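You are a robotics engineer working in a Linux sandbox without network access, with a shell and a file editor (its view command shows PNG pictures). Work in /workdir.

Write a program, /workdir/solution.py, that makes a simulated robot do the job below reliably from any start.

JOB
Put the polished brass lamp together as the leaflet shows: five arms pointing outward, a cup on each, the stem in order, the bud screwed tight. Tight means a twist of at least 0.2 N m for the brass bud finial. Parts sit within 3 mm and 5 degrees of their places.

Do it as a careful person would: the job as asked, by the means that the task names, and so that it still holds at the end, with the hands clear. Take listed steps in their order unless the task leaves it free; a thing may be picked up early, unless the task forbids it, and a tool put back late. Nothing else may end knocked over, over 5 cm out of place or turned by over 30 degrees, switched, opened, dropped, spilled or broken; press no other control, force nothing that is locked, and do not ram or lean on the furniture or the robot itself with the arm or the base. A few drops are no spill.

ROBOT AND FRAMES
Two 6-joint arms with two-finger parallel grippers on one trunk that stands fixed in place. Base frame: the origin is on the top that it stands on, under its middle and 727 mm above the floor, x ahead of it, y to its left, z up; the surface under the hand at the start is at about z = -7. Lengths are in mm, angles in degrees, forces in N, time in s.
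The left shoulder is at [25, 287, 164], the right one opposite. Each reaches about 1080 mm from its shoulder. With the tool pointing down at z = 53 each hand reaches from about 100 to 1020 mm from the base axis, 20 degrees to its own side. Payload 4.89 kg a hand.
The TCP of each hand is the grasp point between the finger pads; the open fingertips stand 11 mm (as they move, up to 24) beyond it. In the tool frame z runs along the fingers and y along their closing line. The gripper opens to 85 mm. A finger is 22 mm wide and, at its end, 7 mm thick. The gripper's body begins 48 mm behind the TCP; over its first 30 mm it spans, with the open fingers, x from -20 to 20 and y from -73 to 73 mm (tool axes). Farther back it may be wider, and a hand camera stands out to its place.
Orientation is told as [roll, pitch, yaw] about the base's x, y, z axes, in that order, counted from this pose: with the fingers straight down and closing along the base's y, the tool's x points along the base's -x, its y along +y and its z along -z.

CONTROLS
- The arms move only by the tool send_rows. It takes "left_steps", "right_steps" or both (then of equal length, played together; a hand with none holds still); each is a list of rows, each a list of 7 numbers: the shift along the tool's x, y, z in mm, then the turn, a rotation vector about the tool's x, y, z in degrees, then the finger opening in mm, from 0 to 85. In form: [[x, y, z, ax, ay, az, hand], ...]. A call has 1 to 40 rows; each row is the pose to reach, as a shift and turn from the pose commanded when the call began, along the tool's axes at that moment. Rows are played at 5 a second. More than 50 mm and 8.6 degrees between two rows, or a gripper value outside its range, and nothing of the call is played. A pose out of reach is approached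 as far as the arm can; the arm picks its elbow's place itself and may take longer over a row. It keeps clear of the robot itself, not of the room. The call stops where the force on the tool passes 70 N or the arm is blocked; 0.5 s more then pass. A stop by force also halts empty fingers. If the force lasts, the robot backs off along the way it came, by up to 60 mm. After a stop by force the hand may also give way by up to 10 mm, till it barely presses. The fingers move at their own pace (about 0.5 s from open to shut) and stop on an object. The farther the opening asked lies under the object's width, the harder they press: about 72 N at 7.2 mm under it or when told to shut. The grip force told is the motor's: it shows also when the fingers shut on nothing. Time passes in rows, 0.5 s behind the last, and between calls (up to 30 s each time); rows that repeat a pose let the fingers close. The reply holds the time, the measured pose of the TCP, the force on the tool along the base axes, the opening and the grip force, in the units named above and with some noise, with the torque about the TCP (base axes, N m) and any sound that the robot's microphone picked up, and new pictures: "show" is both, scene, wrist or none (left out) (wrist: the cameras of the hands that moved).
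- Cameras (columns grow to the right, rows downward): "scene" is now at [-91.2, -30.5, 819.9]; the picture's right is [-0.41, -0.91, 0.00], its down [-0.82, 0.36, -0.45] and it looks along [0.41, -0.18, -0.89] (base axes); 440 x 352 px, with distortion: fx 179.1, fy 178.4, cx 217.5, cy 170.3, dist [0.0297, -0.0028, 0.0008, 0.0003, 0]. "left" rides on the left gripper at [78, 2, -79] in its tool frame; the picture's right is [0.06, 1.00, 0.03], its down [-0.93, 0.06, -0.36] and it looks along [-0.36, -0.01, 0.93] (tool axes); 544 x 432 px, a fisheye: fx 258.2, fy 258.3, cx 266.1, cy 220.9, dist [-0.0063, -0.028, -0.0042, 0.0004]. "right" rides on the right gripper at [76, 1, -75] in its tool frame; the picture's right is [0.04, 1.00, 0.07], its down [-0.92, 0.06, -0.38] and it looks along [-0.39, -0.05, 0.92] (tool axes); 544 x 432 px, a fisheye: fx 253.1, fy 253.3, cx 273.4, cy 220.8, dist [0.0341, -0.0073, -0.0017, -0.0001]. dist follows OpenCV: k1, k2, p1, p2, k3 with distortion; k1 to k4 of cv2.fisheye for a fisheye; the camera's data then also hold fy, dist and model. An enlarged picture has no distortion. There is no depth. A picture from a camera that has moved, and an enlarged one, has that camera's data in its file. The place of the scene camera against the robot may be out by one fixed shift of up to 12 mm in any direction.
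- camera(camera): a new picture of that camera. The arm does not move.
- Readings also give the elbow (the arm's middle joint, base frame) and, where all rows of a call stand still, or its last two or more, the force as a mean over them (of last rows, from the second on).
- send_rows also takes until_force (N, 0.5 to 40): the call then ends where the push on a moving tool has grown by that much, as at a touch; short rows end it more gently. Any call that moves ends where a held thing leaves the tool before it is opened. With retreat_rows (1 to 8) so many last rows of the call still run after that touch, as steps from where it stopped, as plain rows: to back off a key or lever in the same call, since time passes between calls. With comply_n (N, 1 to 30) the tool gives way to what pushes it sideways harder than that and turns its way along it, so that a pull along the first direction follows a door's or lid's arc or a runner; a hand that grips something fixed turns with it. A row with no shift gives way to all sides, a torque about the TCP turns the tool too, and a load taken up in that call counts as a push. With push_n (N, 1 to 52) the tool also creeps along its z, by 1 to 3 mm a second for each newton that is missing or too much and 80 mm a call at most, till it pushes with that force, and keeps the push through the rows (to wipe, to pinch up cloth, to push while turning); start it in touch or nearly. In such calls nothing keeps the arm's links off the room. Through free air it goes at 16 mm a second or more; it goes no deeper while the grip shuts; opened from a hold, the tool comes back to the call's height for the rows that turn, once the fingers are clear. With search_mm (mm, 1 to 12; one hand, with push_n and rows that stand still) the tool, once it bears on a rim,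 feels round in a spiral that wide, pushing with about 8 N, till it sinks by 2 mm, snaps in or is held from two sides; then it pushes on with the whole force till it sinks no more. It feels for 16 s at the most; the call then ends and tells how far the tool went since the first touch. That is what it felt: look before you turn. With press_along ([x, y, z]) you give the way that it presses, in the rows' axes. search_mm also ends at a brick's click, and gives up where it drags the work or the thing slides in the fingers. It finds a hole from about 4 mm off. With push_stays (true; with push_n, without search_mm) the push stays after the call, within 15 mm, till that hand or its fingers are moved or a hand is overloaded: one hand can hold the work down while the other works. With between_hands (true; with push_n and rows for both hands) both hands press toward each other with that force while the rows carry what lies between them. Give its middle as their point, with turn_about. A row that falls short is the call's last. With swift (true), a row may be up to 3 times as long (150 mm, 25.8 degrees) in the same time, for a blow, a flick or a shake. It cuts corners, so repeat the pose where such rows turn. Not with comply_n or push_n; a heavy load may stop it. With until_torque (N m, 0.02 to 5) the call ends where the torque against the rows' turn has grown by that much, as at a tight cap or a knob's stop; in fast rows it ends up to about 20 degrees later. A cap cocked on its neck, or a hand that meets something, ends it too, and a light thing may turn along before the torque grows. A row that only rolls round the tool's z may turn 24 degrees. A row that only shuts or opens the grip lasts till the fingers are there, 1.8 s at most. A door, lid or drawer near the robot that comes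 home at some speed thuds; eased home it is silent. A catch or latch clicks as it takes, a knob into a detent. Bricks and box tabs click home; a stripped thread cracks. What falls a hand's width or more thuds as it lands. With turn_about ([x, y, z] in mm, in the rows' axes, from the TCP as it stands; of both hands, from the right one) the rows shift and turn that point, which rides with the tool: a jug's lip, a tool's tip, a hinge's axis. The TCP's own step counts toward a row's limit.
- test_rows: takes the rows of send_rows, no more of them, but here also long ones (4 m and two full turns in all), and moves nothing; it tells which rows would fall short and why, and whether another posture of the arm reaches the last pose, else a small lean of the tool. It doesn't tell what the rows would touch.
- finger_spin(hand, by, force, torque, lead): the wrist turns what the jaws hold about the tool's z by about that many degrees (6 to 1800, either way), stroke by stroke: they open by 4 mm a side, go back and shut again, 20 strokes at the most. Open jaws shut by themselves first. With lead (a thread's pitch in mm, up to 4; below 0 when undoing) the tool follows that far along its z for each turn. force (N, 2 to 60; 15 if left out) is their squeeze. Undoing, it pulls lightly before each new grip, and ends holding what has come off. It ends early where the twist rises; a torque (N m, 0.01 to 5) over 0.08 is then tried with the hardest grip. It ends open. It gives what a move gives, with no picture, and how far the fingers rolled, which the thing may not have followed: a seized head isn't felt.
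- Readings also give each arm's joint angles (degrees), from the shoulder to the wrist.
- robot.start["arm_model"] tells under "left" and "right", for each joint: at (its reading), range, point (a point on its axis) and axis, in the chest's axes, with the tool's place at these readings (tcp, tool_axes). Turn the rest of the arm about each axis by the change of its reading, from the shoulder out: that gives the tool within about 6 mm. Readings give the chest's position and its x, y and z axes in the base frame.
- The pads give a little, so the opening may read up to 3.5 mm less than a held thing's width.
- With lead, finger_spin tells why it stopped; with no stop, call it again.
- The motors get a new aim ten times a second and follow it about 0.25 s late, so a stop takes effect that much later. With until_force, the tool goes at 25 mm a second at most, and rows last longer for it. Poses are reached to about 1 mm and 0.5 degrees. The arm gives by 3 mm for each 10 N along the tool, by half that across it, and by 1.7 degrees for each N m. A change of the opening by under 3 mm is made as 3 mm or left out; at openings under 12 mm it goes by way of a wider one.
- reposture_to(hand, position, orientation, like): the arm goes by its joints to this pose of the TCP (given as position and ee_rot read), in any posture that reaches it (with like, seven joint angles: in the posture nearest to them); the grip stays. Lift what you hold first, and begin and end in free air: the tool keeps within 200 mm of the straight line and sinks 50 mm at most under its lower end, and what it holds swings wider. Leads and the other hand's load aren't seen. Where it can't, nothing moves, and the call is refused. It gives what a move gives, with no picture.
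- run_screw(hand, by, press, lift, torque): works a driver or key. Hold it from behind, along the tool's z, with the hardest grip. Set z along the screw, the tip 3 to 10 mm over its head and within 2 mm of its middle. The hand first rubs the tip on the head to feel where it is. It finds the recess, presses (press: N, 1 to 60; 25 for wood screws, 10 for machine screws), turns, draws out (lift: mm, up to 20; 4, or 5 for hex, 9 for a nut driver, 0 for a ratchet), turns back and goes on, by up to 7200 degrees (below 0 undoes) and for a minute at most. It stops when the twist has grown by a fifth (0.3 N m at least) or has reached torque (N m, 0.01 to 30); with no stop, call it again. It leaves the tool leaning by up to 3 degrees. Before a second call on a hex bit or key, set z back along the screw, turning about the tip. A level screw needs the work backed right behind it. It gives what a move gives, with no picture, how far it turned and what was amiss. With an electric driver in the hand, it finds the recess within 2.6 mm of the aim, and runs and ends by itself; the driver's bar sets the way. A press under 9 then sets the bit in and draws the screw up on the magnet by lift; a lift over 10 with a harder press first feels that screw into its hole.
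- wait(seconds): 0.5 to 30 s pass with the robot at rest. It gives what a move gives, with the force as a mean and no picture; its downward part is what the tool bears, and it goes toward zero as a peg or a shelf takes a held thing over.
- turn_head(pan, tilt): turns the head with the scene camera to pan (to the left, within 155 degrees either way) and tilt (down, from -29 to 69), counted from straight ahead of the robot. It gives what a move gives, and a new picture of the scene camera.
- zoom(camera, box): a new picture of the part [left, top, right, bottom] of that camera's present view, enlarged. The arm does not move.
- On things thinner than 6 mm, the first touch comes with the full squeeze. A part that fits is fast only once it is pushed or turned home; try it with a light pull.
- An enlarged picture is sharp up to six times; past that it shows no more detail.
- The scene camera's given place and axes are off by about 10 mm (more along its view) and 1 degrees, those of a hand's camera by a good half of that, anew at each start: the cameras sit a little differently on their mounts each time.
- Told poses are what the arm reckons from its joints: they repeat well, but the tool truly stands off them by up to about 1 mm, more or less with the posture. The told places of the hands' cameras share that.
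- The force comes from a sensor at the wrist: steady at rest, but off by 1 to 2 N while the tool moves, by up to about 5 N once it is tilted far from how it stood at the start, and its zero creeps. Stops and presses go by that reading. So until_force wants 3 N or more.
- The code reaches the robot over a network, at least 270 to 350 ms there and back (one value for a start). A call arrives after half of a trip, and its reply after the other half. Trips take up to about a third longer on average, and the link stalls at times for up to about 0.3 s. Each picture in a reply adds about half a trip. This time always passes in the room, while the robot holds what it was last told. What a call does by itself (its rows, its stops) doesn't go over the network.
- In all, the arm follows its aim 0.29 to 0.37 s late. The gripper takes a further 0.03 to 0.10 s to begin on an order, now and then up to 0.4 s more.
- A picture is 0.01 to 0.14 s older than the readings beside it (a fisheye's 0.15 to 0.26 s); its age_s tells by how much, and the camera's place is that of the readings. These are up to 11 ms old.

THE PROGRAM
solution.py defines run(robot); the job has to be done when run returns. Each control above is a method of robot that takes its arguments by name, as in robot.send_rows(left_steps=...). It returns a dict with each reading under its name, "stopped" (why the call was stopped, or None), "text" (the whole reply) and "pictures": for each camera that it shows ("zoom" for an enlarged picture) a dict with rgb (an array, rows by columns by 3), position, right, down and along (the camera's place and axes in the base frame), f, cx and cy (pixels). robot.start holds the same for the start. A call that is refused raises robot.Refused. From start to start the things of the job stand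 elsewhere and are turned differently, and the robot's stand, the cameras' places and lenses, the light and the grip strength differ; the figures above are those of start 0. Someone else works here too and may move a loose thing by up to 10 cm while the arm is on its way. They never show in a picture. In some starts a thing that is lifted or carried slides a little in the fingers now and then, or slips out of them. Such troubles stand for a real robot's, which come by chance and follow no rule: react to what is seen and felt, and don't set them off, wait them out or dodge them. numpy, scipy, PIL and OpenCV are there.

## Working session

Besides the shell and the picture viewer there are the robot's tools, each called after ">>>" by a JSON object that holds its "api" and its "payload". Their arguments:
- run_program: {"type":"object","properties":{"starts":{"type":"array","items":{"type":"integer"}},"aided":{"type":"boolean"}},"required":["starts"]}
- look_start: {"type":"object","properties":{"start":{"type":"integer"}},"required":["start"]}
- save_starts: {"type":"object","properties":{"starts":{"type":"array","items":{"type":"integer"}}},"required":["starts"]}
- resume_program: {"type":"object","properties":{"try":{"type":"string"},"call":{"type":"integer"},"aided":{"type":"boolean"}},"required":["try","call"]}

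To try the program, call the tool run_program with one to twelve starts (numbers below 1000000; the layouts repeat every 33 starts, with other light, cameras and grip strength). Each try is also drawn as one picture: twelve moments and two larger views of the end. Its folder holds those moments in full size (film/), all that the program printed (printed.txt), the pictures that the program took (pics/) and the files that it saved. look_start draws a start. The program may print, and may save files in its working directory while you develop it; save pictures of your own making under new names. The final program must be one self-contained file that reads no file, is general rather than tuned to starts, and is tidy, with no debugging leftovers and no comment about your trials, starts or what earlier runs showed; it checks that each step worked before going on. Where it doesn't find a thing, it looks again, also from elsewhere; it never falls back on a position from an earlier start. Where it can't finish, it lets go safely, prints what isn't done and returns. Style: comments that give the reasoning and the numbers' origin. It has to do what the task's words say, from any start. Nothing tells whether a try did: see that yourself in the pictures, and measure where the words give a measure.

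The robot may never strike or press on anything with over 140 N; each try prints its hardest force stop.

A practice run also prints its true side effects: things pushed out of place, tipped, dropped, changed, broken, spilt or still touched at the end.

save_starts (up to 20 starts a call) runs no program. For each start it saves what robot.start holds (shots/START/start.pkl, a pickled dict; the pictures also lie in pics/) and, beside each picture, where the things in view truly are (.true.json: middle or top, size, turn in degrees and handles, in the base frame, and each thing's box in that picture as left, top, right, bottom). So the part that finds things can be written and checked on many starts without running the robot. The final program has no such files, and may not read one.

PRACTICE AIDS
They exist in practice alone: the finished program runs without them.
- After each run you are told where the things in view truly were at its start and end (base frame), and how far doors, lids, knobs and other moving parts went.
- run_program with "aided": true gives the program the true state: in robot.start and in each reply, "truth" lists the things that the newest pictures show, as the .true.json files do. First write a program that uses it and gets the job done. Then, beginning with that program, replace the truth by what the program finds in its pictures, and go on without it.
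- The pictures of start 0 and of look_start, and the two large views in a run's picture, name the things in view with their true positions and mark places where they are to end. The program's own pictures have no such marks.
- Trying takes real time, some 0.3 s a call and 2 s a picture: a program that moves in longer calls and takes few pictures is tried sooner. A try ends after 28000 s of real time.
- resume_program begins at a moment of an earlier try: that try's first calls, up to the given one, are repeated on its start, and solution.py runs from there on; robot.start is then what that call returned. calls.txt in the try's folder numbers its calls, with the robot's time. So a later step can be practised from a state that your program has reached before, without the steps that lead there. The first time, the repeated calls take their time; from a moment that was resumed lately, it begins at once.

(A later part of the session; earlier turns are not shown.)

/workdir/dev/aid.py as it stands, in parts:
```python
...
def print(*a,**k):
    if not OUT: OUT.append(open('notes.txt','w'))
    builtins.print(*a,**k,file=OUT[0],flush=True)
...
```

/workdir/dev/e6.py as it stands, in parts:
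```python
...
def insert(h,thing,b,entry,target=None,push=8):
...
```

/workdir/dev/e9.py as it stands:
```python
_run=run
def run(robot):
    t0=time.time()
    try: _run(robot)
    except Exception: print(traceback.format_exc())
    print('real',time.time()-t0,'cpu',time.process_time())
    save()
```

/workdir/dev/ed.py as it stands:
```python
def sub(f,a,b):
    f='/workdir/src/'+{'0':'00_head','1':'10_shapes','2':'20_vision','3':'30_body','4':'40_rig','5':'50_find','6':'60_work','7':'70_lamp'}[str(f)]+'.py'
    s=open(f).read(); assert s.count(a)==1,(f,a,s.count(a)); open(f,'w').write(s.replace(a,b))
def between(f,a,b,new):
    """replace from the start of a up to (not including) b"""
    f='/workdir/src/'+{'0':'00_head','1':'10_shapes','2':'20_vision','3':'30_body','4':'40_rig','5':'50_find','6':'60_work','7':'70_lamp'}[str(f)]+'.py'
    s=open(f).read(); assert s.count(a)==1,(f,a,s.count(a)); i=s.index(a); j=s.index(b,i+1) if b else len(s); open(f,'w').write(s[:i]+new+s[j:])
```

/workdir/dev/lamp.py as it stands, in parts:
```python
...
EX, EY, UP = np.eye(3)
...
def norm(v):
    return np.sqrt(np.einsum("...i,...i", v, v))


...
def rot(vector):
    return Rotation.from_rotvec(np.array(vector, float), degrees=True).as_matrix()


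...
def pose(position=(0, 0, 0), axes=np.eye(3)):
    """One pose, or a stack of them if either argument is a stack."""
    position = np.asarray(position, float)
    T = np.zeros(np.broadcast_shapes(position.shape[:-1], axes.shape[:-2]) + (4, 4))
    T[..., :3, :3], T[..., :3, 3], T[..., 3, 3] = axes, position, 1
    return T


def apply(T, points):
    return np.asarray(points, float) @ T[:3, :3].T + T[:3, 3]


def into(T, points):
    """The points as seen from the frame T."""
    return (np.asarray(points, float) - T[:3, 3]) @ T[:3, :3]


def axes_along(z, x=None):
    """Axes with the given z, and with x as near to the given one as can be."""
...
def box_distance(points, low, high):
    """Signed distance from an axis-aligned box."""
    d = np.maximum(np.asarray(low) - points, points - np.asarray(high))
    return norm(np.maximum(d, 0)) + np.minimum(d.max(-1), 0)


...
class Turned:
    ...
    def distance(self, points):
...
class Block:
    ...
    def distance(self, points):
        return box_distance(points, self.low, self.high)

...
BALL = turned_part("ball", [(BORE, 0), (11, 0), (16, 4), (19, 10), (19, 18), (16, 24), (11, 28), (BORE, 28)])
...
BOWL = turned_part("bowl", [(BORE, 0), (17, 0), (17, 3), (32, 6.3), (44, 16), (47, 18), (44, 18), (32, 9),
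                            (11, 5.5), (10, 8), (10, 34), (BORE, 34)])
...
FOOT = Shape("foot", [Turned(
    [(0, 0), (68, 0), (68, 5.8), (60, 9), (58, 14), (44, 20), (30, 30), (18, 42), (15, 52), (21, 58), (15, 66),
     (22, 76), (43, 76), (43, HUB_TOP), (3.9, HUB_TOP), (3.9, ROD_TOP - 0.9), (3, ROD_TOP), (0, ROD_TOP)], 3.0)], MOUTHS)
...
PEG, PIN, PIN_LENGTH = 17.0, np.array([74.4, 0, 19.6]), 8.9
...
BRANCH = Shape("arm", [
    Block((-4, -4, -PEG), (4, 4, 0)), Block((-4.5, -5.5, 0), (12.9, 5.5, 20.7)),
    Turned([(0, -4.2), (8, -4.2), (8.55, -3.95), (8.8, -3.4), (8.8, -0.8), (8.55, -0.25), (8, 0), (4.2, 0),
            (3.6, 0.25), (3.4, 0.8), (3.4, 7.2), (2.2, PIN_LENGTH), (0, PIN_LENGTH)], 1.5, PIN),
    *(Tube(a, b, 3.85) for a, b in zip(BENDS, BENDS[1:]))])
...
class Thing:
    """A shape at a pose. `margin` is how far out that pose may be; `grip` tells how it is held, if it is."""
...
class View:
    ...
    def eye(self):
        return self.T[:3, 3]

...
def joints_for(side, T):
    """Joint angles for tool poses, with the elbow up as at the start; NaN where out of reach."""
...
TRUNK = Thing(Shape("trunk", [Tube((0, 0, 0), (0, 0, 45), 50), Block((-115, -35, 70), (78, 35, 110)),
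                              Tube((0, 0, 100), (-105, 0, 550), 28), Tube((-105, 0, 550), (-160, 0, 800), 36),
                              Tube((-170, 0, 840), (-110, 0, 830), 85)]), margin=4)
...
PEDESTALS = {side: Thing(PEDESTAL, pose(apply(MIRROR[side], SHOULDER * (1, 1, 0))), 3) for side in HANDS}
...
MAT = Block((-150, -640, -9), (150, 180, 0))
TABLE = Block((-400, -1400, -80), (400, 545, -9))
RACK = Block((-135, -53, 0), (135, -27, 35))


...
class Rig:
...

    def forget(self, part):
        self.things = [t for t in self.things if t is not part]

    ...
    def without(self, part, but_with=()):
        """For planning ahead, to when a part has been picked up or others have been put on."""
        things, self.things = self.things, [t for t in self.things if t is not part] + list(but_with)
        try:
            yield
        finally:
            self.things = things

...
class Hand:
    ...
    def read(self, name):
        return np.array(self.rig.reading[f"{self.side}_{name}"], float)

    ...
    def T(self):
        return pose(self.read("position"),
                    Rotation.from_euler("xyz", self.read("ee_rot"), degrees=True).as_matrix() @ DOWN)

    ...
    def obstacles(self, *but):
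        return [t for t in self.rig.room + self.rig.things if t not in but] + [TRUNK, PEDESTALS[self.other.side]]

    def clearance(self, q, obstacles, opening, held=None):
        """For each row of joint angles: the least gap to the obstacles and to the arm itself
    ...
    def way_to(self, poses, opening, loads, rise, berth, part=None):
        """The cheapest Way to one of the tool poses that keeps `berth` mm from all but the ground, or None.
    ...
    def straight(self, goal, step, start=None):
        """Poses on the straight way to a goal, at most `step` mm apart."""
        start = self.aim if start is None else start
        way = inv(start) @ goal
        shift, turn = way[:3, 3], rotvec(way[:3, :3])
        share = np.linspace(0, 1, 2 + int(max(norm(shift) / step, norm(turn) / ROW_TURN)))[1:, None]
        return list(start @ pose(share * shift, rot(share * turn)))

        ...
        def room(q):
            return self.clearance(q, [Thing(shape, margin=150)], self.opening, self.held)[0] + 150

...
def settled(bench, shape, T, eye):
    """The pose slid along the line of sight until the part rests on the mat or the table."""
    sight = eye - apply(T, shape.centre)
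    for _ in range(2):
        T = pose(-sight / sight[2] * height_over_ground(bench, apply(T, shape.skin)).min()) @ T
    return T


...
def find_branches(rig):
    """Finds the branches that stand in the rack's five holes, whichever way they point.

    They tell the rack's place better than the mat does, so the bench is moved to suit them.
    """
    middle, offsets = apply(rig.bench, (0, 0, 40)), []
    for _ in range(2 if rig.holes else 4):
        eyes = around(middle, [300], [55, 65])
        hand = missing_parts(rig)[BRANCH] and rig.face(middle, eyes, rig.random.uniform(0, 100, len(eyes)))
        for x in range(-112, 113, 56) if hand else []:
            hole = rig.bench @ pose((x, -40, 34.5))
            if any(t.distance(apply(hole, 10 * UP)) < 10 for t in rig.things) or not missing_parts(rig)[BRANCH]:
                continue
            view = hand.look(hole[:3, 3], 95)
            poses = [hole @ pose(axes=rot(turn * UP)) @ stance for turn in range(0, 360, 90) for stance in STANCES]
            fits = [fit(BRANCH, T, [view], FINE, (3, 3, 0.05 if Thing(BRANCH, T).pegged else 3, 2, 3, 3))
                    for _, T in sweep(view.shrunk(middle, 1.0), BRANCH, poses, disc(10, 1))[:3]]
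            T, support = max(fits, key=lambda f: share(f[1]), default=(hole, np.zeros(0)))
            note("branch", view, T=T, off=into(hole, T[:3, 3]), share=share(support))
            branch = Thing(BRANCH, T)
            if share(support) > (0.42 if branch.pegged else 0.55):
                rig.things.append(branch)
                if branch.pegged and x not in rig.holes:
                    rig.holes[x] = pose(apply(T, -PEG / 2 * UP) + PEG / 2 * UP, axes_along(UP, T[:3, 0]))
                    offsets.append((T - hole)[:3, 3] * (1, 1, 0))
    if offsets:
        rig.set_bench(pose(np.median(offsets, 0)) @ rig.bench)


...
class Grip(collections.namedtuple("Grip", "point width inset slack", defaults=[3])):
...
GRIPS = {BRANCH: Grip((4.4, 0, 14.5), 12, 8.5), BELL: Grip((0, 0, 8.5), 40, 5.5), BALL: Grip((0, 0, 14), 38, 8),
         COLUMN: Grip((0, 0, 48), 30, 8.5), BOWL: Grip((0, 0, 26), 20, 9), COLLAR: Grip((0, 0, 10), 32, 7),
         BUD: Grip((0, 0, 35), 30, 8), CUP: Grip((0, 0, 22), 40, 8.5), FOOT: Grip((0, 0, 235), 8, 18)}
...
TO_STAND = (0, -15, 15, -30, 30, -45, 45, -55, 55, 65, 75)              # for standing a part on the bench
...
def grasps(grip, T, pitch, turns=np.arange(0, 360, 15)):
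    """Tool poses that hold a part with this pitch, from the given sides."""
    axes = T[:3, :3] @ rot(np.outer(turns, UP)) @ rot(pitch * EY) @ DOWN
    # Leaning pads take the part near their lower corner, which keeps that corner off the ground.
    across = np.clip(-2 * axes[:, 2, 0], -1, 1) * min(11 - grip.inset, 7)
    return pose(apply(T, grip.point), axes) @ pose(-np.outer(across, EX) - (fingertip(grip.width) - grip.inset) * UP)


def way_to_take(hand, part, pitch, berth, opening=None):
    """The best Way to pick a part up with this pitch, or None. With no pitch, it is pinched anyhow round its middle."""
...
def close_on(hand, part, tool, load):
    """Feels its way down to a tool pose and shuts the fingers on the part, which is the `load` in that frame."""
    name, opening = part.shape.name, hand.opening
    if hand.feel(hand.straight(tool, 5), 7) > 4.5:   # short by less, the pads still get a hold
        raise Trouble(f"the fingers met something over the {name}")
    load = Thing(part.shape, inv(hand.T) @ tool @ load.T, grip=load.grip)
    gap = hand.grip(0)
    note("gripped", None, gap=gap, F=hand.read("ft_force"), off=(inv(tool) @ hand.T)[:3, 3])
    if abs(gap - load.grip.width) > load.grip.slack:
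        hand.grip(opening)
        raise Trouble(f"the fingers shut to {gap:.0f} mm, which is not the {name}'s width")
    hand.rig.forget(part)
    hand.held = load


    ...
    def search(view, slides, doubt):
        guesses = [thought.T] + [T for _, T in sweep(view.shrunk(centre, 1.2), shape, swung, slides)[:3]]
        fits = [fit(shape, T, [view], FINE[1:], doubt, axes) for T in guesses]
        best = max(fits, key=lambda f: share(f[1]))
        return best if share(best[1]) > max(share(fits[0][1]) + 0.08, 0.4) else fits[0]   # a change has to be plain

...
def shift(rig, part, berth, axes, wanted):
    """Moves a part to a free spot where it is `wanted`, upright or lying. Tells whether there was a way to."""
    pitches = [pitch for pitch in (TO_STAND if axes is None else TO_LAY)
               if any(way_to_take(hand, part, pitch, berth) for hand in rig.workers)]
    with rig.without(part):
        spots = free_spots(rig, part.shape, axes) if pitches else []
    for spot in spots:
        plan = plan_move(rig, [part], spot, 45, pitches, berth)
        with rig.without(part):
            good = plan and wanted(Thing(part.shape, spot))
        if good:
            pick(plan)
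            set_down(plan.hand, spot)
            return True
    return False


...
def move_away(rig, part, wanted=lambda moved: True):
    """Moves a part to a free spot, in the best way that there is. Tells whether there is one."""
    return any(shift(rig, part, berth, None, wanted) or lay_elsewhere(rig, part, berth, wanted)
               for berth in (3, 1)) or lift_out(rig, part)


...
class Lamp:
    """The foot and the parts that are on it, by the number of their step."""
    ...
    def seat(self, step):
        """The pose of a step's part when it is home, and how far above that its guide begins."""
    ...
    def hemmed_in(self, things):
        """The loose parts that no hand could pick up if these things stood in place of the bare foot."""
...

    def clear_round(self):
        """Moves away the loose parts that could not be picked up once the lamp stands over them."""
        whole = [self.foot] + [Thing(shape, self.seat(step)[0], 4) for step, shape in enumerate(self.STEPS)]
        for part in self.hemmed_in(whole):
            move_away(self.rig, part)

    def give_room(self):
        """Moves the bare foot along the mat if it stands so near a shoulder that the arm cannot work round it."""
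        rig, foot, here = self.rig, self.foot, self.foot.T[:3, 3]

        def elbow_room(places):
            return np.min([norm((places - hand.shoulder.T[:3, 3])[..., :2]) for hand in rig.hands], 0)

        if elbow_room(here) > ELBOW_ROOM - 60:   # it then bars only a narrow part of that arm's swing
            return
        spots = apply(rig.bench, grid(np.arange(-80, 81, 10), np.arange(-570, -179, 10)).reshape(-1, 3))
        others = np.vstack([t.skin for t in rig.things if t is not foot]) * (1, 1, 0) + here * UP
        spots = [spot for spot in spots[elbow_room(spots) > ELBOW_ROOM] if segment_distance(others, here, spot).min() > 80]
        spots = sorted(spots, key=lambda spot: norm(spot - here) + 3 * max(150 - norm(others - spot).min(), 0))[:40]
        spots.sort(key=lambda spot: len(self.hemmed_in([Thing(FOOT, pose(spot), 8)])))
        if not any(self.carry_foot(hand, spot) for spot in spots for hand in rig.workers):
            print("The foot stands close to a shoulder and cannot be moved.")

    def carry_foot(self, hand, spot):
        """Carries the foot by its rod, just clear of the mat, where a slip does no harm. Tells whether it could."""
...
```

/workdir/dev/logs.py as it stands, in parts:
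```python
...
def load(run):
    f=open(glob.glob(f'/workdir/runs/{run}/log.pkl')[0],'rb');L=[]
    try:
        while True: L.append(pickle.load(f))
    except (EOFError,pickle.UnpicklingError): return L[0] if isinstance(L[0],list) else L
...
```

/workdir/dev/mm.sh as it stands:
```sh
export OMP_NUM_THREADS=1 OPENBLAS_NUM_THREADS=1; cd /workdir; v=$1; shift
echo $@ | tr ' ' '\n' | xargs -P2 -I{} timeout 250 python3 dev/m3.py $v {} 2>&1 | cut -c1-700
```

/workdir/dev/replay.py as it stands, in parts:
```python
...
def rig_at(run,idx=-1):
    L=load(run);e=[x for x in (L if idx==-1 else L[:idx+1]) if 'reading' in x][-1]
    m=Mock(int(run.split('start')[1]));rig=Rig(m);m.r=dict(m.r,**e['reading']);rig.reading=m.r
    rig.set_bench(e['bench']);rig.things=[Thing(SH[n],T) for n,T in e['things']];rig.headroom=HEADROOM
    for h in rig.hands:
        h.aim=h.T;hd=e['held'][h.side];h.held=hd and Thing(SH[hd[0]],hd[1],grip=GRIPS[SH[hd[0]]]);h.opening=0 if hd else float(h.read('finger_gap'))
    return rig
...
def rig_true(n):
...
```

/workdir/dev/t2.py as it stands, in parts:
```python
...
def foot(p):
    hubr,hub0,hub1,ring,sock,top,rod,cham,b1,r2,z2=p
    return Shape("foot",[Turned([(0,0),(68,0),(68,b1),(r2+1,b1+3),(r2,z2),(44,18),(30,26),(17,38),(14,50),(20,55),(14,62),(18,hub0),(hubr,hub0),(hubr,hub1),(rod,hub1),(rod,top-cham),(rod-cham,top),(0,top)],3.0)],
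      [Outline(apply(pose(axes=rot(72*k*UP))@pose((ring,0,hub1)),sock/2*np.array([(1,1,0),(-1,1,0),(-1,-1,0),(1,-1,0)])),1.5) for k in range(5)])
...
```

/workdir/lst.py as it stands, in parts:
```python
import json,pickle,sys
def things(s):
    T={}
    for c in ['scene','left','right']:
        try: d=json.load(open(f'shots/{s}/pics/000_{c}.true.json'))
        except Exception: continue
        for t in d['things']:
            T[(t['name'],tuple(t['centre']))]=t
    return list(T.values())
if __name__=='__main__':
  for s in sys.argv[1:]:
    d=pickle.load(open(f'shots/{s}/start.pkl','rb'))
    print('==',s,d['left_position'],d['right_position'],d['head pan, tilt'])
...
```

View /workdir/runs/036_start72/film.png

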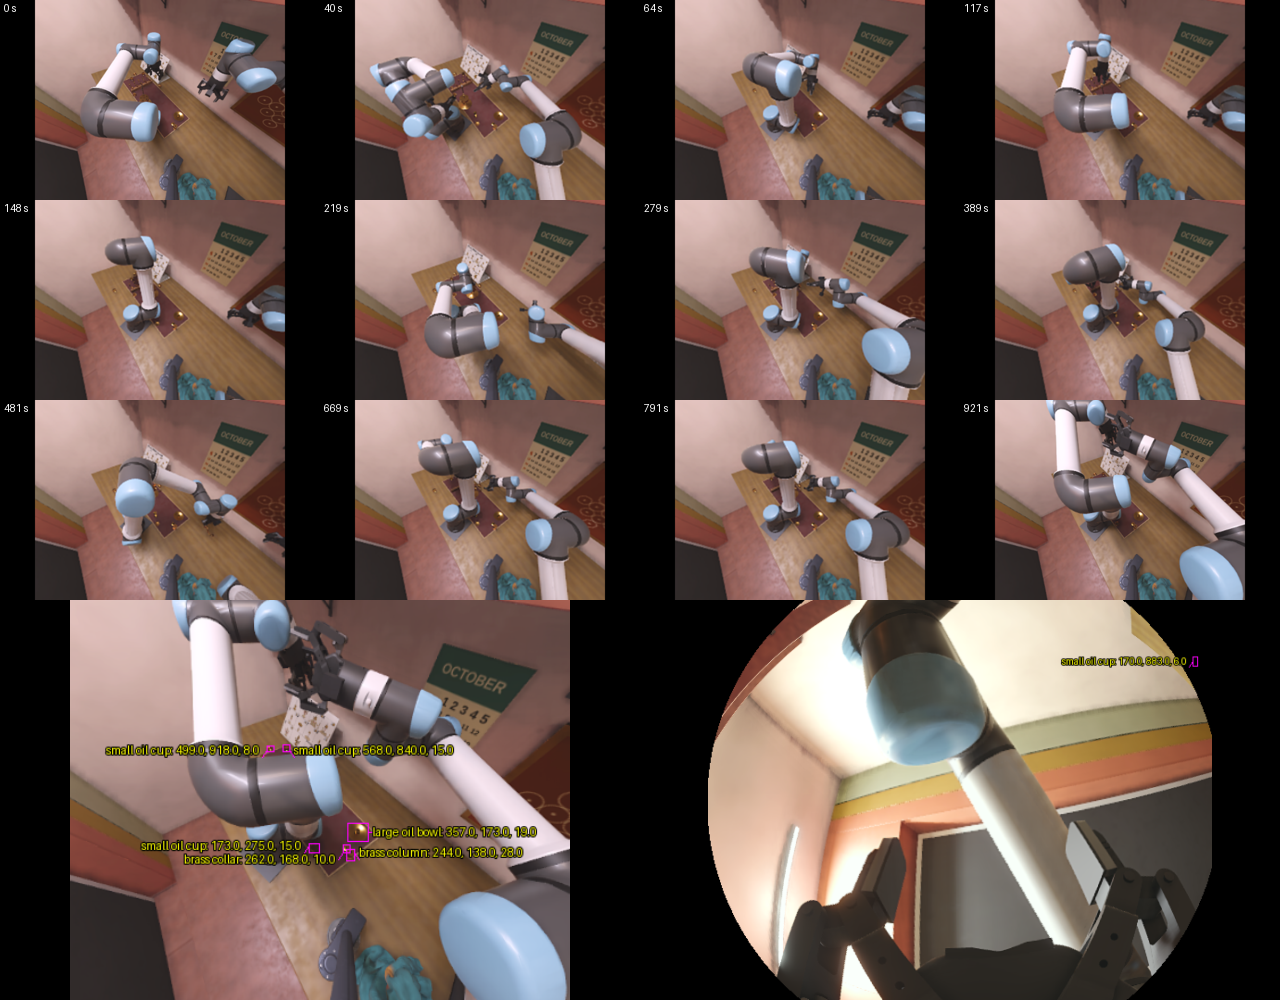

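```bash
cd /workdir && cat dev/replay.py | head -70; sed -n 80,128p runs/036_start72/notes.txt | grep -v -E "glint|peck" | cut -c1-200
```

```text
from logs import *
from scipy.spatial.transform import Rotation
class Mock:
    class Refused(Exception): pass
    def __init__(s,n,reading=None):
        s.start=pickle.load(open(f'/workdir/shots/{n%33}/start.pkl','rb'));s.r=dict(s.start);s.later=reading
    def T(s,h): return pose(s.r[h+'_position'],Rotation.from_euler('xyz',s.r[h+'_ee_rot'],degrees=True).as_matrix()@DOWN)
    def send_rows(s,**k):
        s.r=dict(s.r,stopped=None)
        for h in HANDS:
            rows=k.get(h+'_steps')
            if not rows: continue
            T0=s.T(h);P=T0;assert len(rows)<=40
            for r in rows:
                T=T0@pose(r[:3],rot(r[3:6]));D=inv(P)@T;P=T
                assert norm(D[:3,3])<=50 and norm(rotvec(D[:3,:3]))<=8.6,(D,)
            q=joints_for(h,T)
            if not np.isnan(q[0]): s.r[h+'_joint angles']=np.insert(q,2,0)
            s.r[h+'_position']=T[:3,3];s.r[h+'_ee_rot']=Rotation.from_matrix(T[:3,:3]@DOWN).as_euler('xyz',degrees=True);s.r[h+'_finger_gap']=rows[-1][6] or s.width
            s.r['time']=round(s.r['time']+.2*len(rows)+.85,1)
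        return s.r
    width=30
    def wait(s,seconds): return s.r
def rig_at(run,idx=-1):
    L=load(run);e=[x for x in (L if idx==-1 else L[:idx+1]) if 'reading' in x][-1]
    m=Mock(int(run.split('start')[1]));rig=Rig(m);m.r=dict(m.r,**e['reading']);rig.reading=m.r
    rig.set_bench(e['bench']);rig.things=[Thing(SH[n],T) for n,T in e['things']];rig.headroom=HEADROOM
    for h in rig.hands:
        h.aim=h.T;hd=e['held'][h.side];h.held=hd and Thing(SH[hd[0]],hd[1],grip=GRIPS[SH[hd[0]]]);h.opening=0 if hd else float(h.read('finger_gap'))
    return rig
from lst import things as true_things
def rig_true(n):
    m=Mock(n);rig=Rig(m);truth=true_things(n)
    if isinstance(truth,dict): truth=truth['things']
    C=np.array([a['centre'] for a in truth if 'arm' in a['name']]);d=C[-1]-C[0]
    z0=[t for t in truth if 'foot' in t['name']][0]['foot_top_z'][0]
    rig.set_bench(pose([*C.mean(0)[:2],z0],rot(heading(d)*UP)));rig.headroom=HEADROOM
    for t in truth:
        s=KIND.get(t['name'])
        if s is None: continue
        R=rot((t['yaw']-18*(s is FOOT))*UP)
        if s is BRANCH: R=rig.bench[:3,:3]@rot(90*UP)@rot(t['tilt']*EY)
        elif t['tilt']>3: R=R@rot(t['tilt']*EX)
        T=pose(t['centre'],R)@pose(-s.centre)
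        if s not in(BRANCH,FOOT): T=settled(rig.bench,s,T,T[:3,3]+1e5*UP)
        rig.things.append(Thing(s,T))
    rig.foot=[t for t in rig.things if t.shape is FOOT][0]
    return rig
def why(h,q,but=(),op=24,other=True,held=None):
    q=np.atleast_2d(q);s,low=h.clearance(q,[],op,held)
    return [(t.shape.name,c) for t in h.obstacles(*but)+[h.other.body()]*other if (c:=round(float(h.clearance(q,[t],op,held)[0].min()),1))<min(15,s.min()-.1)],'self',int(s.min()),'low',int(low.min())
def dump(rig,n): pickle.dump([dict(tag='x',bench=rig.bench,things=[(t.shape.name,t.T) for t in rig.things],reading={a:b for a,b in rig.reading.items() if a not in('pictures',)},held={h.side:h.held and (h.held.shape.name,h.held.T) for h in rig.hands})],open(os.makedirs(f'/workdir/runs/mock_start{n}',exist_ok=True) or f'/workdir/runs/mock_start{n}/log.pkl','wb'))
import os
79 336s pick side=left part=arm T=[302.3 742.1 62.2 t135.8 h-105.8] out=[0.00 0.00 75.00] cost=226 pitch=42
80 344s again best=arm [302.1 727.9 34.9 t2.5 h75.3] moved=[2.88 -0.27 -0.00] share=0.709 in_view=1
81 352s gripped gap=12.1 F=[-0.90 1.00 1.70] off=[0.06 0.21 0.60]
82 364s side best=arm [424.8 568.5 134.0 t41.3 h61.2] moved=[2.44 4.77 -15.00] turn=[0.10 41.17 -0.14] share=0.63 n=174
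83 364s held best=arm [425.2 567.6 135.4 t41.3 h62.3] moved=[-15.42 0.07 32.21] turn=[0.50 41.15 -0.86] share=0.27 gap=[12.10]
Trouble: the arm cannot be put there as it is held.
Trouble: the arm cannot be put there as it is held.
84 371s side best=arm [299.6 729.7 109.3 t0.9 h74.9] moved=[0.35 1.88 -0.97] turn=[0.20 0.80 0.37] share=0.647 n=180
85 371s held best=arm [299.6 728.4 110.0 t0.9 h75.5] moved=[-0.46 -0.12 0.73] turn=[0.15 0.82 -0.24] share=0.352 gap=[12.10]
105 504s branch T=[301.3 717.3 47.8 t33.5 h-14.0] off=[3.76 -10.63 12.50] share=0.206
106 504s branch T=[343.1 706.5 46.5 t34.8 h165.2] off=[-9.10 -10.40 11.19] share=0.183
107 504s branch T=[393.2 693.7 47.1 t33.8 h165.8] off=[-13.39 -10.11 11.82] share=0.151
108 504s branch T=[466.5 677.0 34.6 t2.5 h-14.9] off=[5.80 -7.55 -0.67] share=0.166
109 504s branch T=[516.3 664.3 33.5 t1.1 h166.1] off=[1.20 -7.10 -1.80] share=0.165
110 508s branch T=[309.2 716.3 45.7 t33.4 h-15.2] off=[11.69 -9.56 10.46] share=0.206
111 508s branch T=[345.6 706.2 47.2 t34.7 h165.4] off=[-6.54 -10.13 11.97] share=0.269
112 508s branch T=[400.8 691.8 45.9 t33.6 h165.5] off=[-5.53 -9.93 10.64] share=0.224
113 508s branch T=[454.9 677.5 46.1 t33.7 h165.2] off=[-5.59 -10.02 10.84] share=0.235
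114 508s branch T=[506.7 664.0 46.6 t34.0 h165.2] off=[-8.06 -9.93 11.30] share=0.208
115 514s whole spot=[370.42 -34.44 8.77]
117 514s recognise place=[333.63 -100.20 5.77] best=arm [356.1 -62.0 66.2 t134.7 h-119.9] share=0.475 proof=-1.62 rival=0 in_view=1 propped=False
119 514s recognise place=[366.03 -46.16 5.77] best=arm [345.7 -78.6 63.1 t67.2 h59.7] share=0.368 proof=-8.82 rival=0 in_view=1 propped=False
121 514s recognise place=[352.91 -72.98 5.77] best=arm [368.6 -40.6 12.5 t2.9 h-120.3] share=0.604 proof=20.7 rival=0 in_view=1 propped=False
123 514s recognise place=[145.24 142.23 14.77] best=bell [168.3 130.6 19.3 t134.6 h109.3] share=0.466 proof=-1.46 rival=0 in_view=1 propped=False
124 514s pick side=left part=arm T=[364.2 -48.4 42.4 t160.1 h-120.3] out=[0.00 0.00 90.00] cost=436 pitch=-17
125 558s again best=arm [367.4 -41.1 12.4 t2.8 h-120.2] moved=[-1.18 -0.52 -0.02] share=0.637 in_view=1
```

```bash
cd /workdir && sed -n 89,108p runs/036_start72/notes.txt | cut -c1-200; cd dev; cat > t38.py <<'E'
from replay import *
import lamp as M
for idx in (44,151):
    rig=rig_at('036_start72',idx);foot=[t for t in rig.things if t.shape is FOOT][0]
    if not any(t.shape is BALL for t in rig.things): rig.things.append(Thing(BALL,load('036_start72')[151]['best'][1]))
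    ball=[t for t in rig.things if t.shape is BALL][0]
    L=Lamp(rig,foot);print(idx,into(rig.bench,foot.T[:3,3]),into(rig.bench,ball.T[:3,3]))
    whole=[foot]+[Thing(shape,L.seat(step)[0],4) for step,shape in enumerate(L.STEPS)]
    def show():
        for h in rig.hands:
            print(h.side,[(p,int(w.cost)) for p in [*TO_STAND,None] if (w:=way_to_take(h,ball,p,1))])
    show()
    if idx==44:
        print([t.shape.name for t in L.hemmed_in(whole)])
        with rig.without(foot,whole): show()
E
python3 t38.py
```

```text
86 377s peck height=19.4 entry=17 offset=[0.00 0.00 0.00] F=[0.70 -0.10 1.50] at=[0.31 1.06]
87 382s peck height=19.3 entry=17 offset=[0.26 0.97 0.00] F=[0.00 -0.20 1.20] at=[-0.15 -0.31]
88 386s peck height=19.7 entry=17 offset=[-0.26 -0.97 0.00] F=[0.10 -0.40 1.20] at=[0.47 0.33]
89 391s peck height=19.1 entry=17 offset=[-0.71 0.71 0.00] F=[-0.10 -0.30 1.40] at=[-0.28 -0.25]
90 395s peck height=19.1 entry=17 offset=[0.71 -0.71 0.00] F=[0.10 -0.10 1.20] at=[0.40 0.37]
91 399s peck height=19.3 entry=17 offset=[-0.97 -0.26 0.00] F=[0.00 0.40 1.00] at=[0.38 -0.08]
92 404s peck height=19.5 entry=17 offset=[0.97 0.26 0.00] F=[0.30 -0.30 0.90] at=[-0.05 -0.40]
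93 408s peck height=19 entry=17 offset=[-0.52 1.93 0.00] F=[-0.10 0.40 1.40] at=[0.13 -0.27]
94 413s peck height=19.3 entry=17 offset=[0.52 -1.93 0.00] F=[0.20 -0.20 0.60] at=[-0.21 -0.61]
95 417s peck height=19.6 entry=17 offset=[-1.93 0.51 0.00] F=[0.40 0.20 0.90] at=[-0.26 0.25]
96 422s peck height=18.2 entry=17 offset=[1.93 -0.51 0.00] F=[0.30 0.50 0.60] at=[0.68 -0.02]
97 426s peck height=19.3 entry=17 offset=[-1.41 -1.42 0.00] F=[0.60 0.10 0.90] at=[-0.38 0.28]
98 430s peck height=19.4 entry=17 offset=[1.41 1.42 0.00] F=[0.10 -0.40 1.60] at=[-0.10 -0.16]
99 435s peck height=19.3 entry=17 offset=[0.85 3.19 0.00] F=[-1.00 0.00 1.60] at=[0.16 0.57]
100 439s peck height=19.4 entry=17 offset=[0.25 3.19 0.00] F=[-0.20 0.20 1.60] at=[0.26 -0.03]
101 443s peck height=19.3 entry=17 offset=[-0.85 -3.19 0.00] F=[0.70 -0.80 0.30] at=[0.26 -0.15]
102 448s peck height=19.2 entry=17 offset=[-0.45 -3.64 0.00] F=[0.20 -0.40 0.50] at=[-0.23 0.50]
103 452s peck height=19.3 entry=17 offset=[-2.34 2.33 0.00] F=[-0.50 -0.70 0.90] at=[0.05 -0.27]
104 456s peck height=19.1 entry=17 offset=[-2.69 1.84 0.00] F=[0.50 0.60 1.20] at=[-0.10 -0.28]
105 504s branch T=[301.3 717.3 47.8 t33.5 h-14.0] off=[3.76 -10.63 12.50] share=0.206
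44 [  41.48 -190.32    0.42] [ 173.34 -146.48   -9.01]
left []
right []
['ball']
left []
right []
151 [  42.31 -187.18    0.39] [ 175.64 -144.72   -9.  ]
left []
right []
```

```bash
cd /workdir/dev; cat > t39.py <<'E'
from replay import *
import lamp as M
for idx in (42,44):
    rig=rig_at('036_start72',idx);foot=[t for t in rig.things if t.shape is FOOT][0]
    L=Lamp(rig,foot);print(len(rig.things),into(rig.bench,foot.T[:3,3]),[t.shape.name for t in L.hemmed_in([foot])])
    def cf(hand,spot):
        poses=np.vstack([grasps(GRIPS[FOOT], foot.T, pitch) for pitch in (0, -20, 20)])
        take = hand.way_to(poses, 40, [None] * len(poses), 40, 3);r='notake'
        if take:
            lifted, there = pose(12 * UP) @ take.T, pose(spot - foot.T[:3, 3])
            path = [take.T, *hand.straight(there @ lifted, 10, lifted), pose(take.out) @ there @ take.T]
            q = joints_for(hand.side, np.array(path))
            r='nan' if np.isnan(q).any() else hand.clearance(q, hand.obstacles(foot), 85)[0].min()
        if hand.side=='left': print(into(rig.bench,spot).round()[:2],[t.shape.name for t in L.hemmed_in([Thing(FOOT,pose(spot),8)])],r,end='; ')
        return False
    L.carry_foot=cf;M.ELBOW_ROOM=370;L.give_room()
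E
python3 t39.py
```

```text
17 [ -93.09 -260.15    0.42] []
[  40. -190.] ['ball'] 59.092043916534834; [  80. -260.] ['ball'] 59.09195049512232; [  40. -180.] ['ball'] 59.09220344679892; [  70. -240.] ['ball'] 59.09378463474465; [  60. -220.] ['ball'] 59.091962259010955; [  50. -200.] ['ball'] 59.092456192453625; [  80. -250.] ['ball'] 59.09241031340366; [  70. -230.] ['ball'] 59.09259638486739; [  50. -190.] ['ball'] 59.091959825282174; [  60. -210.] ['ball'] 59.09226831385578; [  80. -240.] ['ball'] 59.093526156541316; [  50. -180.] ['ball'] 59.09194048356977; [  70. -220.] ['ball'] 59.091943924593835; [  60. -200.] ['ball'] 59.092018241455094; [  80. -230.] ['ball'] 59.09288483257336; [  60. -190.] ['ball'] 59.09242852908318; [  70. -210.] ['ball'] 59.09278571031501; [  60. -180.] ['ball'] 59.0923553955823; [  80. -220.] ['ball'] 59.0920133099101; [  70. -200.] ['ball'] 59.09195038552164; [  80. -210.] ['ball'] 59.093083075749405; [  70. -190.] ['ball'] 59.0924195790366; [  70. -180.] ['ball'] 59.09206519614193; [  80. -200.] ['ball'] 59.09214852300505; [  80. -190.] ['ball'] 59.09203156825254; [  80. -180.] ['ball'] 59.091959213480095; The foot stands close to a shoulder and cannot be moved.
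17 [  41.48 -190.32    0.42] ['ball']
```

```bash
cd /workdir && python3 - <<'E'
import sys; sys.path.insert(0,'dev')
from ed import *
between(7,'''    def clear_round(self):''','''    def give_room(self):''','''    def clear_round(self, spot=None):
        """Moves away the loose parts that could not be picked up once the lamp stands whole, here or on a new spot."""
        there = np.eye(4) if spot is None else pose(spot - self.foot.T[:3, 3])
        whole = [Thing(FOOT, there @ self.foot.T, 4)]
        whole += [Thing(shape, there @ self.seat(step)[0], 4) for step, shape in enumerate(self.STEPS)]
        for part in self.hemmed_in(whole):
            move_away(self.rig, part, lambda moved: whole[0].distance(moved.centre) > 100)

''')
sub(7,'''        if not any(self.carry_foot(hand, spot) for spot in spots for hand in rig.workers):
            print("The foot stands close to a shoulder and cannot be moved.")
''','''        for spot in spots:
            self.clear_round(spot)
            if any(self.carry_foot(hand, spot) for hand in rig.workers):
                return
        print("The foot stands close to a shoulder and cannot be moved.")
''')
sub(4,'''    def forget(self, part):''','''    def mark_hole(self, branch):
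        """Notes the hole that a branch stands in, if it is one of the rack's, so that a branch can be put back."""
        mouth = apply(branch.T, -PEG / 2 * UP) + PEG / 2 * UP
        if branch.pegged and self.room[1].distance(mouth) < 3:
            self.holes[round(into(self.bench, mouth)[0] / HOLE_PITCH)] = pose(mouth, axes_along(UP, branch.T[:3, 0]))

    def forget(self, part):''')
sub(4,'''RACK = Block((-135, -53, 0), (135, -27, 35))
''','''RACK, HOLE_PITCH = Block((-135, -53, 0), (135, -27, 35)), 56
''')
sub(5,'''        for x in range(-112, 113, 56) if hand else []:
            hole = rig.bench @ pose((x, -40, 34.5))''','''        for number in range(-2, 3) if hand else []:
            hole = rig.bench @ pose((number * HOLE_PITCH, -40, 34.5))''')
sub(5,'''                if branch.pegged and x not in rig.holes:
                    rig.holes[x] = pose(apply(T, -PEG / 2 * UP) + PEG / 2 * UP, axes_along(UP, T[:3, 0]))
''','''                if branch.pegged and number not in rig.holes:
                    rig.mark_hole(branch)
''')
sub(6,'''    hand.rig.forget(part)
    hand.held = load''','''    hand.rig.mark_hole(part)   # it has now been seen from close by
    hand.rig.forget(part)
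    hand.held = load''')
E
sh build.sh dev/aid.py dev/e9.py; sh dev/mm.sh v 6
cd dev; cat > t40.py <<'E'
# after a disturbance of up to 100 mm: can the part still be taken with the lamp as far built as it then is?
from replay import *
import lamp as M
for n in map(int,sys.argv[1:]):
    rig=rig_true(n);L=Lamp(rig,rig.foot);r=np.random.default_rng(n);bad=[];N=0
    for step,shape in enumerate(L.STEPS):
        loose=L.loose(shape)
        if loose:
            part=min(loose,key=lambda p:norm((p.T-L.foot.T)[:2,3]));T0=part.T
            for k in range(3*(shape is not BRANCH)):
                for _ in range(50):
                    T=pose(rot(r.uniform(0,360)*UP)@EX*r.uniform(40,100))@T0;part.T=settled(rig.bench,shape,T,T[:3,3]+1e5*UP)
                    if all(o.distance(part.skin).min()+o.margin>5 for o in rig.things+rig.room[1:3] if o is not part) and abs(box_distance(into(rig.bench,part.centre)[:2],MAT.low[:2],MAT.high[:2]))>15: break
                N+=1
                if not any(way_to_take(h,part,p,1) for p in [*TO_STAND]+[None]*(shape is not BOWL) for h in rig.hands):
                    bad.append((shape.name,into(rig.bench,part.centre)[:2].round().tolist(),int(norm((part.T-L.foot.T)[:2,3]))))
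            rig.forget(part)
        L.parts[step]=Thing(shape,L.seat(step)[0]);rig.things.append(L.parts[step])
    print(n,N,bad,flush=True)
E
export OMP_NUM_THREADS=1 OPENBLAS_NUM_THREADS=1; (timeout 400 python3 t40.py $(seq 0 2 32) > /tmp/a.txt & timeout 400 python3 t40.py $(seq 1 2 32) > /tmp/b.txt; wait); sort -n /tmp/a.txt /tmp/b.txt
```

```text
6 ok 18 31s - lball0 FOOT [  80. -270.] larm28 larm27 larm27 larm45 larm45 lbell38 lball38 lcolum0 lbowl0 lcolla0 lbud43 lbud0 [  80. -270.] lcup0 lcup0 lcup0 lcup47 lcup30Traceback (most recent call last):
  File "/workdir/dev/t40.py", line 5, in <module>
    rig=rig_true(n);L=Lamp(rig,rig.foot);r=np.random.default_rng(n);bad=[];N=0
  File "/workdir/dev/replay.py", line 35, in rig_true
    C=np.array([a['centre'] for a in truth if 'arm' in a['name']]);d=C[-1]-C[0]
                                                                     ~^^^^
IndexError: index -1 is out of bounds for axis 0 with size 0
Traceback (most recent call last):
  File "/workdir/dev/t40.py", line 5, in <module>
    rig=rig_true(n);L=Lamp(rig,rig.foot);r=np.random.default_rng(n);bad=[];N=0
  File "/workdir/dev/replay.py", line 35, in rig_true
    C=np.array([a['centre'] for a in truth if 'arm' in a['name']]);d=C[-1]-C[0]
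                                                                     ~^^^^
IndexError: index -1 is out of bounds for axis 0 with size 0
```

```bash
cd /workdir; export OMP_NUM_THREADS=1 OPENBLAS_NUM_THREADS=1; (timeout 500 python3 dev/t40.py $(seq 0 2 32) > /tmp/a.txt & timeout 500 python3 dev/t40.py $(seq 1 2 32) > /tmp/b.txt; wait); sort -n /tmp/a.txt /tmp/b.txt | tr '\n' ';'
```

```text
0 30 [];1 30 [('column', [-232.0, -257.0], 149)];2 30 [('cup', [-209.0, -634.0], 457), ('cup', [-268.0, 109.0], 441), ('cup', [-200.0, 123.0], 413)];3 30 [('bell', [-206.0, -470.0], 292)];4 30 [('column', [-228.0, -528.0], 364), ('column', [-222.0, -477.0], 314)];5 30 [];6 30 [('cup', [-303.0, 8.0], 339), ('cup', [-277.0, 146.0], 444), ('cup', [-184.0, 95.0], 365), ('cup', [125.0, 208.0], 517), ('cup', [67.0, 288.0], 560)];7 30 [('collar', [-190.0, -400.0], 174), ('cup', [-189.0, -524.0], 286), ('cup', [-185.0, -456.0], 221)];8 30 [];9 30 [];10 30 [('cup', [-191.0, -558.0], 409)];11 30 [('ball', [167.0, -126.0], 167)];12 30 [];13 30 [('cup', [-261.0, 161.0], 466), ('cup', [-267.0, 96.0], 412)];14 30 [];15 30 [('column', [-234.0, -465.0], 285), ('cup', [-105.0, -658.0], 387), ('cup', [-46.0, -705.0], 425)];16 30 [];17 30 [('cup', [-133.0, 240.0], 432)];18 30 [('cup', [-165.0, -539.0], 316)];19 30 [('cup', [-213.0, 222.0], 491)];20 30 [('cup', [-190.0, 187.0], 467)];21 30 [('bell', [-239.0, -522.0], 386), ('cup', [-119.0, 236.0], 393)];22 30 [('cup', [-166.0, -146.0], 163), ('cup', [-196.0, -153.0], 189), ('cup', [-244.0, -53.0], 286)];23 30 [('cup', [-218.0, -13.0], 285)];24 30 [('bell', [-227.0, -511.0], 361), ('bell', [-233.0, -508.0], 359)];25 30 [];26 30 [('bell', [-240.0, -479.0], 287), ('cup', [-33.0, 300.0], 558)];27 30 [('cup', [-264.0, 175.0], 465)];28 30 [('cup', [-246.0, 149.0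], 435)];29 30 [('cup', [-179.0, 242.0], 508), ('cup', [-173.0, 221.0], 487), ('cup', [-182.0, 225.0], 493)];30 30 [('cup', [-182.0, -609.0], 404)];31 30 [];32 30 [('bowl', [-219.0, -444.0], 292), ('cup', [-128.0, 232.0], 529)];
```

```bash
cd /workdir; cat > dev/t41.py <<'E'
import re,glob,numpy as np
seen=set()
for f in sorted(glob.glob('runs/*/notes.txt')):
    L=open(f).read().split('\n')
    if any('DROPPED' in l for l in L): continue
    b=[re.search(r'bench T=\[(\S+) (\S+) (\S+) t\S+ h(\S+)\]',l) for l in L];b=[x for x in b if x]
    if not b: continue
    x,y,z,h=map(float,b[0].groups());h=np.radians(h);R=np.array([[np.cos(h),-np.sin(h)],[np.sin(h),np.cos(h)]])
    B=lambda m:(np.array([float(m[2]),float(m[3])])-(x,y))@R
    for i,l in enumerate(L):
        m=re.search(r"the (\w+) is no longer|not the (\w+)'s width|something over the (\w+)",l)
        if not m: continue
        name=[g for g in m.groups() if g][0]
        pk=[k for k in L[:i] if ' pick ' in k][-1:]
        nx=[k for k in L[i:] if ' again best='+name in k][:1]
        rc=[k for k in L[i:] if 'recognise' in k and 'best='+name in k and float(re.search(r'share=(\S+)',k)[1])>0.64][:1]
        if pk and rc:
            a=B(re.search(r'part=(\w+) T=\[(\S+) (\S+)',pk[0]));c=B(re.search(r'best=(\w+) \[(\S+) (\S+)',rc[0]))
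            key=(f.split('_')[1],name)
            if np.linalg.norm(a-c)>20 and key not in seen: seen.add(key);print(f[5:-10],name,a.round(),c.round(),int(np.linalg.norm(a-c)),l[9:30])
E
python3 dev/t41.py
```

```text
015_start20 collar [  63. -457.] [  43. -401.] 59 the fingers shut to 0
016_start2 cup [116. 156.] [74. 71.] 94 the fingers shut to 0
017_start44 ball [ 316. -670.] [ 325. -704.] 34 the ball is no longer
017_start54 bell [-161. -455.] [-210. -393.] 78 the fingers shut to 0
021_start44 cup [ -87. -473.] [ -54. -551.] 84 the fingers shut to 0
021_start55 column [ -74. -361.] [  -6. -430.] 96 the column is no long
021_start70 bud [-158. -374.] [ -43. -395.] 116 the fingers shut to 0
021_start71 arm [ 179. -413.] [ 189. -333.] 81 the arm is no longer 
027_start41 bell [-102. -536.] [ -92. -596.] 61 the fingers shut to 0
027_start43 bell [ 117. -312.] [  61. -322.] 56 the fingers shut to 0
027_start56 cup [ -4. 117.] [-48.  76.] 59 the fingers shut to 0
036_start331 ball [  47. -112.] [ -34. -101.] 82 the ball is no longer
036_start333 column [  -3. -513.] [ -15. -425.] 88 the fingers shut to 0
036_start335 cup [ 34. 160.] [ 67. 109.] 61 the fingers shut to 0
036_start339 bowl [ 136. -539.] [  72. -519.] 66 the fingers shut to 0
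```

```bash
cd /workdir; cat > dev/t42.py <<'E'
from replay import *
for l in open('/tmp/a.txt').readlines()+open('/tmp/b.txt').readlines():
    n,_,bad=l.split(' ',2);bad=eval(bad)
    if not bad: continue
    rig=rig_true(int(n));o=[]
    for name,xy,d in bad:
        p=apply(rig.bench,[*xy,10]);o.append((name,p[:2].astype(int).tolist(),int(min(norm((p-t.T[:3,3])[:2]) for t in PEDESTALS.values())),int(TRUNK.distance(p)),d))
    print(n,o)
E
python3 dev/t42.py
```

```text
2 [('cup', [120, -414], 60, 377, 457), ('cup', [31, 325], 98, 273, 441), ('cup', [99, 342], 86, 302, 413)]
4 [('column', [108, -400], 51, 361, 364), ('column', [110, -349], 86, 312, 314)]
6 [('cup', [127, 820], 406, 776, 339), ('cup', [186, 947], 542, 912, 444), ('cup', [264, 875], 499, 859, 365), ('cup', [591, 909], 722, 1011, 517), ('cup', [554, 1001], 763, 1074, 560)]
10 [('cup', [133, -414], 73, 381, 409)]
18 [('cup', [136, -374], 88, 344, 316)]
20 [('cup', [145, 383], 92, 354, 467)]
22 [('cup', [85, -33], 387, 37, 163), ('cup', [57, -46], 373, 19, 189), ('cup', [-10, 41], 384, -11, 286)]
24 [('bell', [135, -408], 76, 376, 361), ('bell', [129, -405], 70, 371, 359)]
26 [('bell', [156, -391], 100, 366, 287), ('cup', [166, 414], 106, 389, 558)]
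28 [('cup', [75, 378], 44, 332, 435)]
30 [('cup', [177, -542], 170, 516, 404)]
32 [('bowl', [140, -342], 111, 314, 292), ('cup', [96, 338], 89, 298, 529)]
1 [('column', [114, -50], 373, 62, 149)]
3 [('bell', [124, -377], 77, 343, 292)]
7 [('collar', [132, -280], 157, 253, 174), ('cup', [121, -403], 63, 367, 286), ('cup', [131, -336], 110, 307, 221)]
11 [('ball', [633, 409], 573, 668, 167)]
13 [('cup', [131, 497], 105, 460, 466), ('cup', [115, 434], 57, 395, 412)]
15 [('column', [76, -378], 44, 332, 285), ('cup', [200, -574], 209, 552, 387), ('cup', [258, -623], 284, 613, 425)]
17 [('cup', [147, 387], 93, 359, 432)]
19 [('cup', [72, 315], 104, 270, 491)]
21 [('bell', [89, -356], 69, 313, 386), ('cup', [127, 409], 68, 375, 393)]
23 [('cup', [131, 324], 119, 294, 285)]
27 [('cup', [52, 325], 94, 275, 465)]
29 [('cup', [152, 479], 110, 449, 508), ('cup', [159, 458], 106, 430, 487), ('cup', [150, 462], 99, 432, 493)]
```

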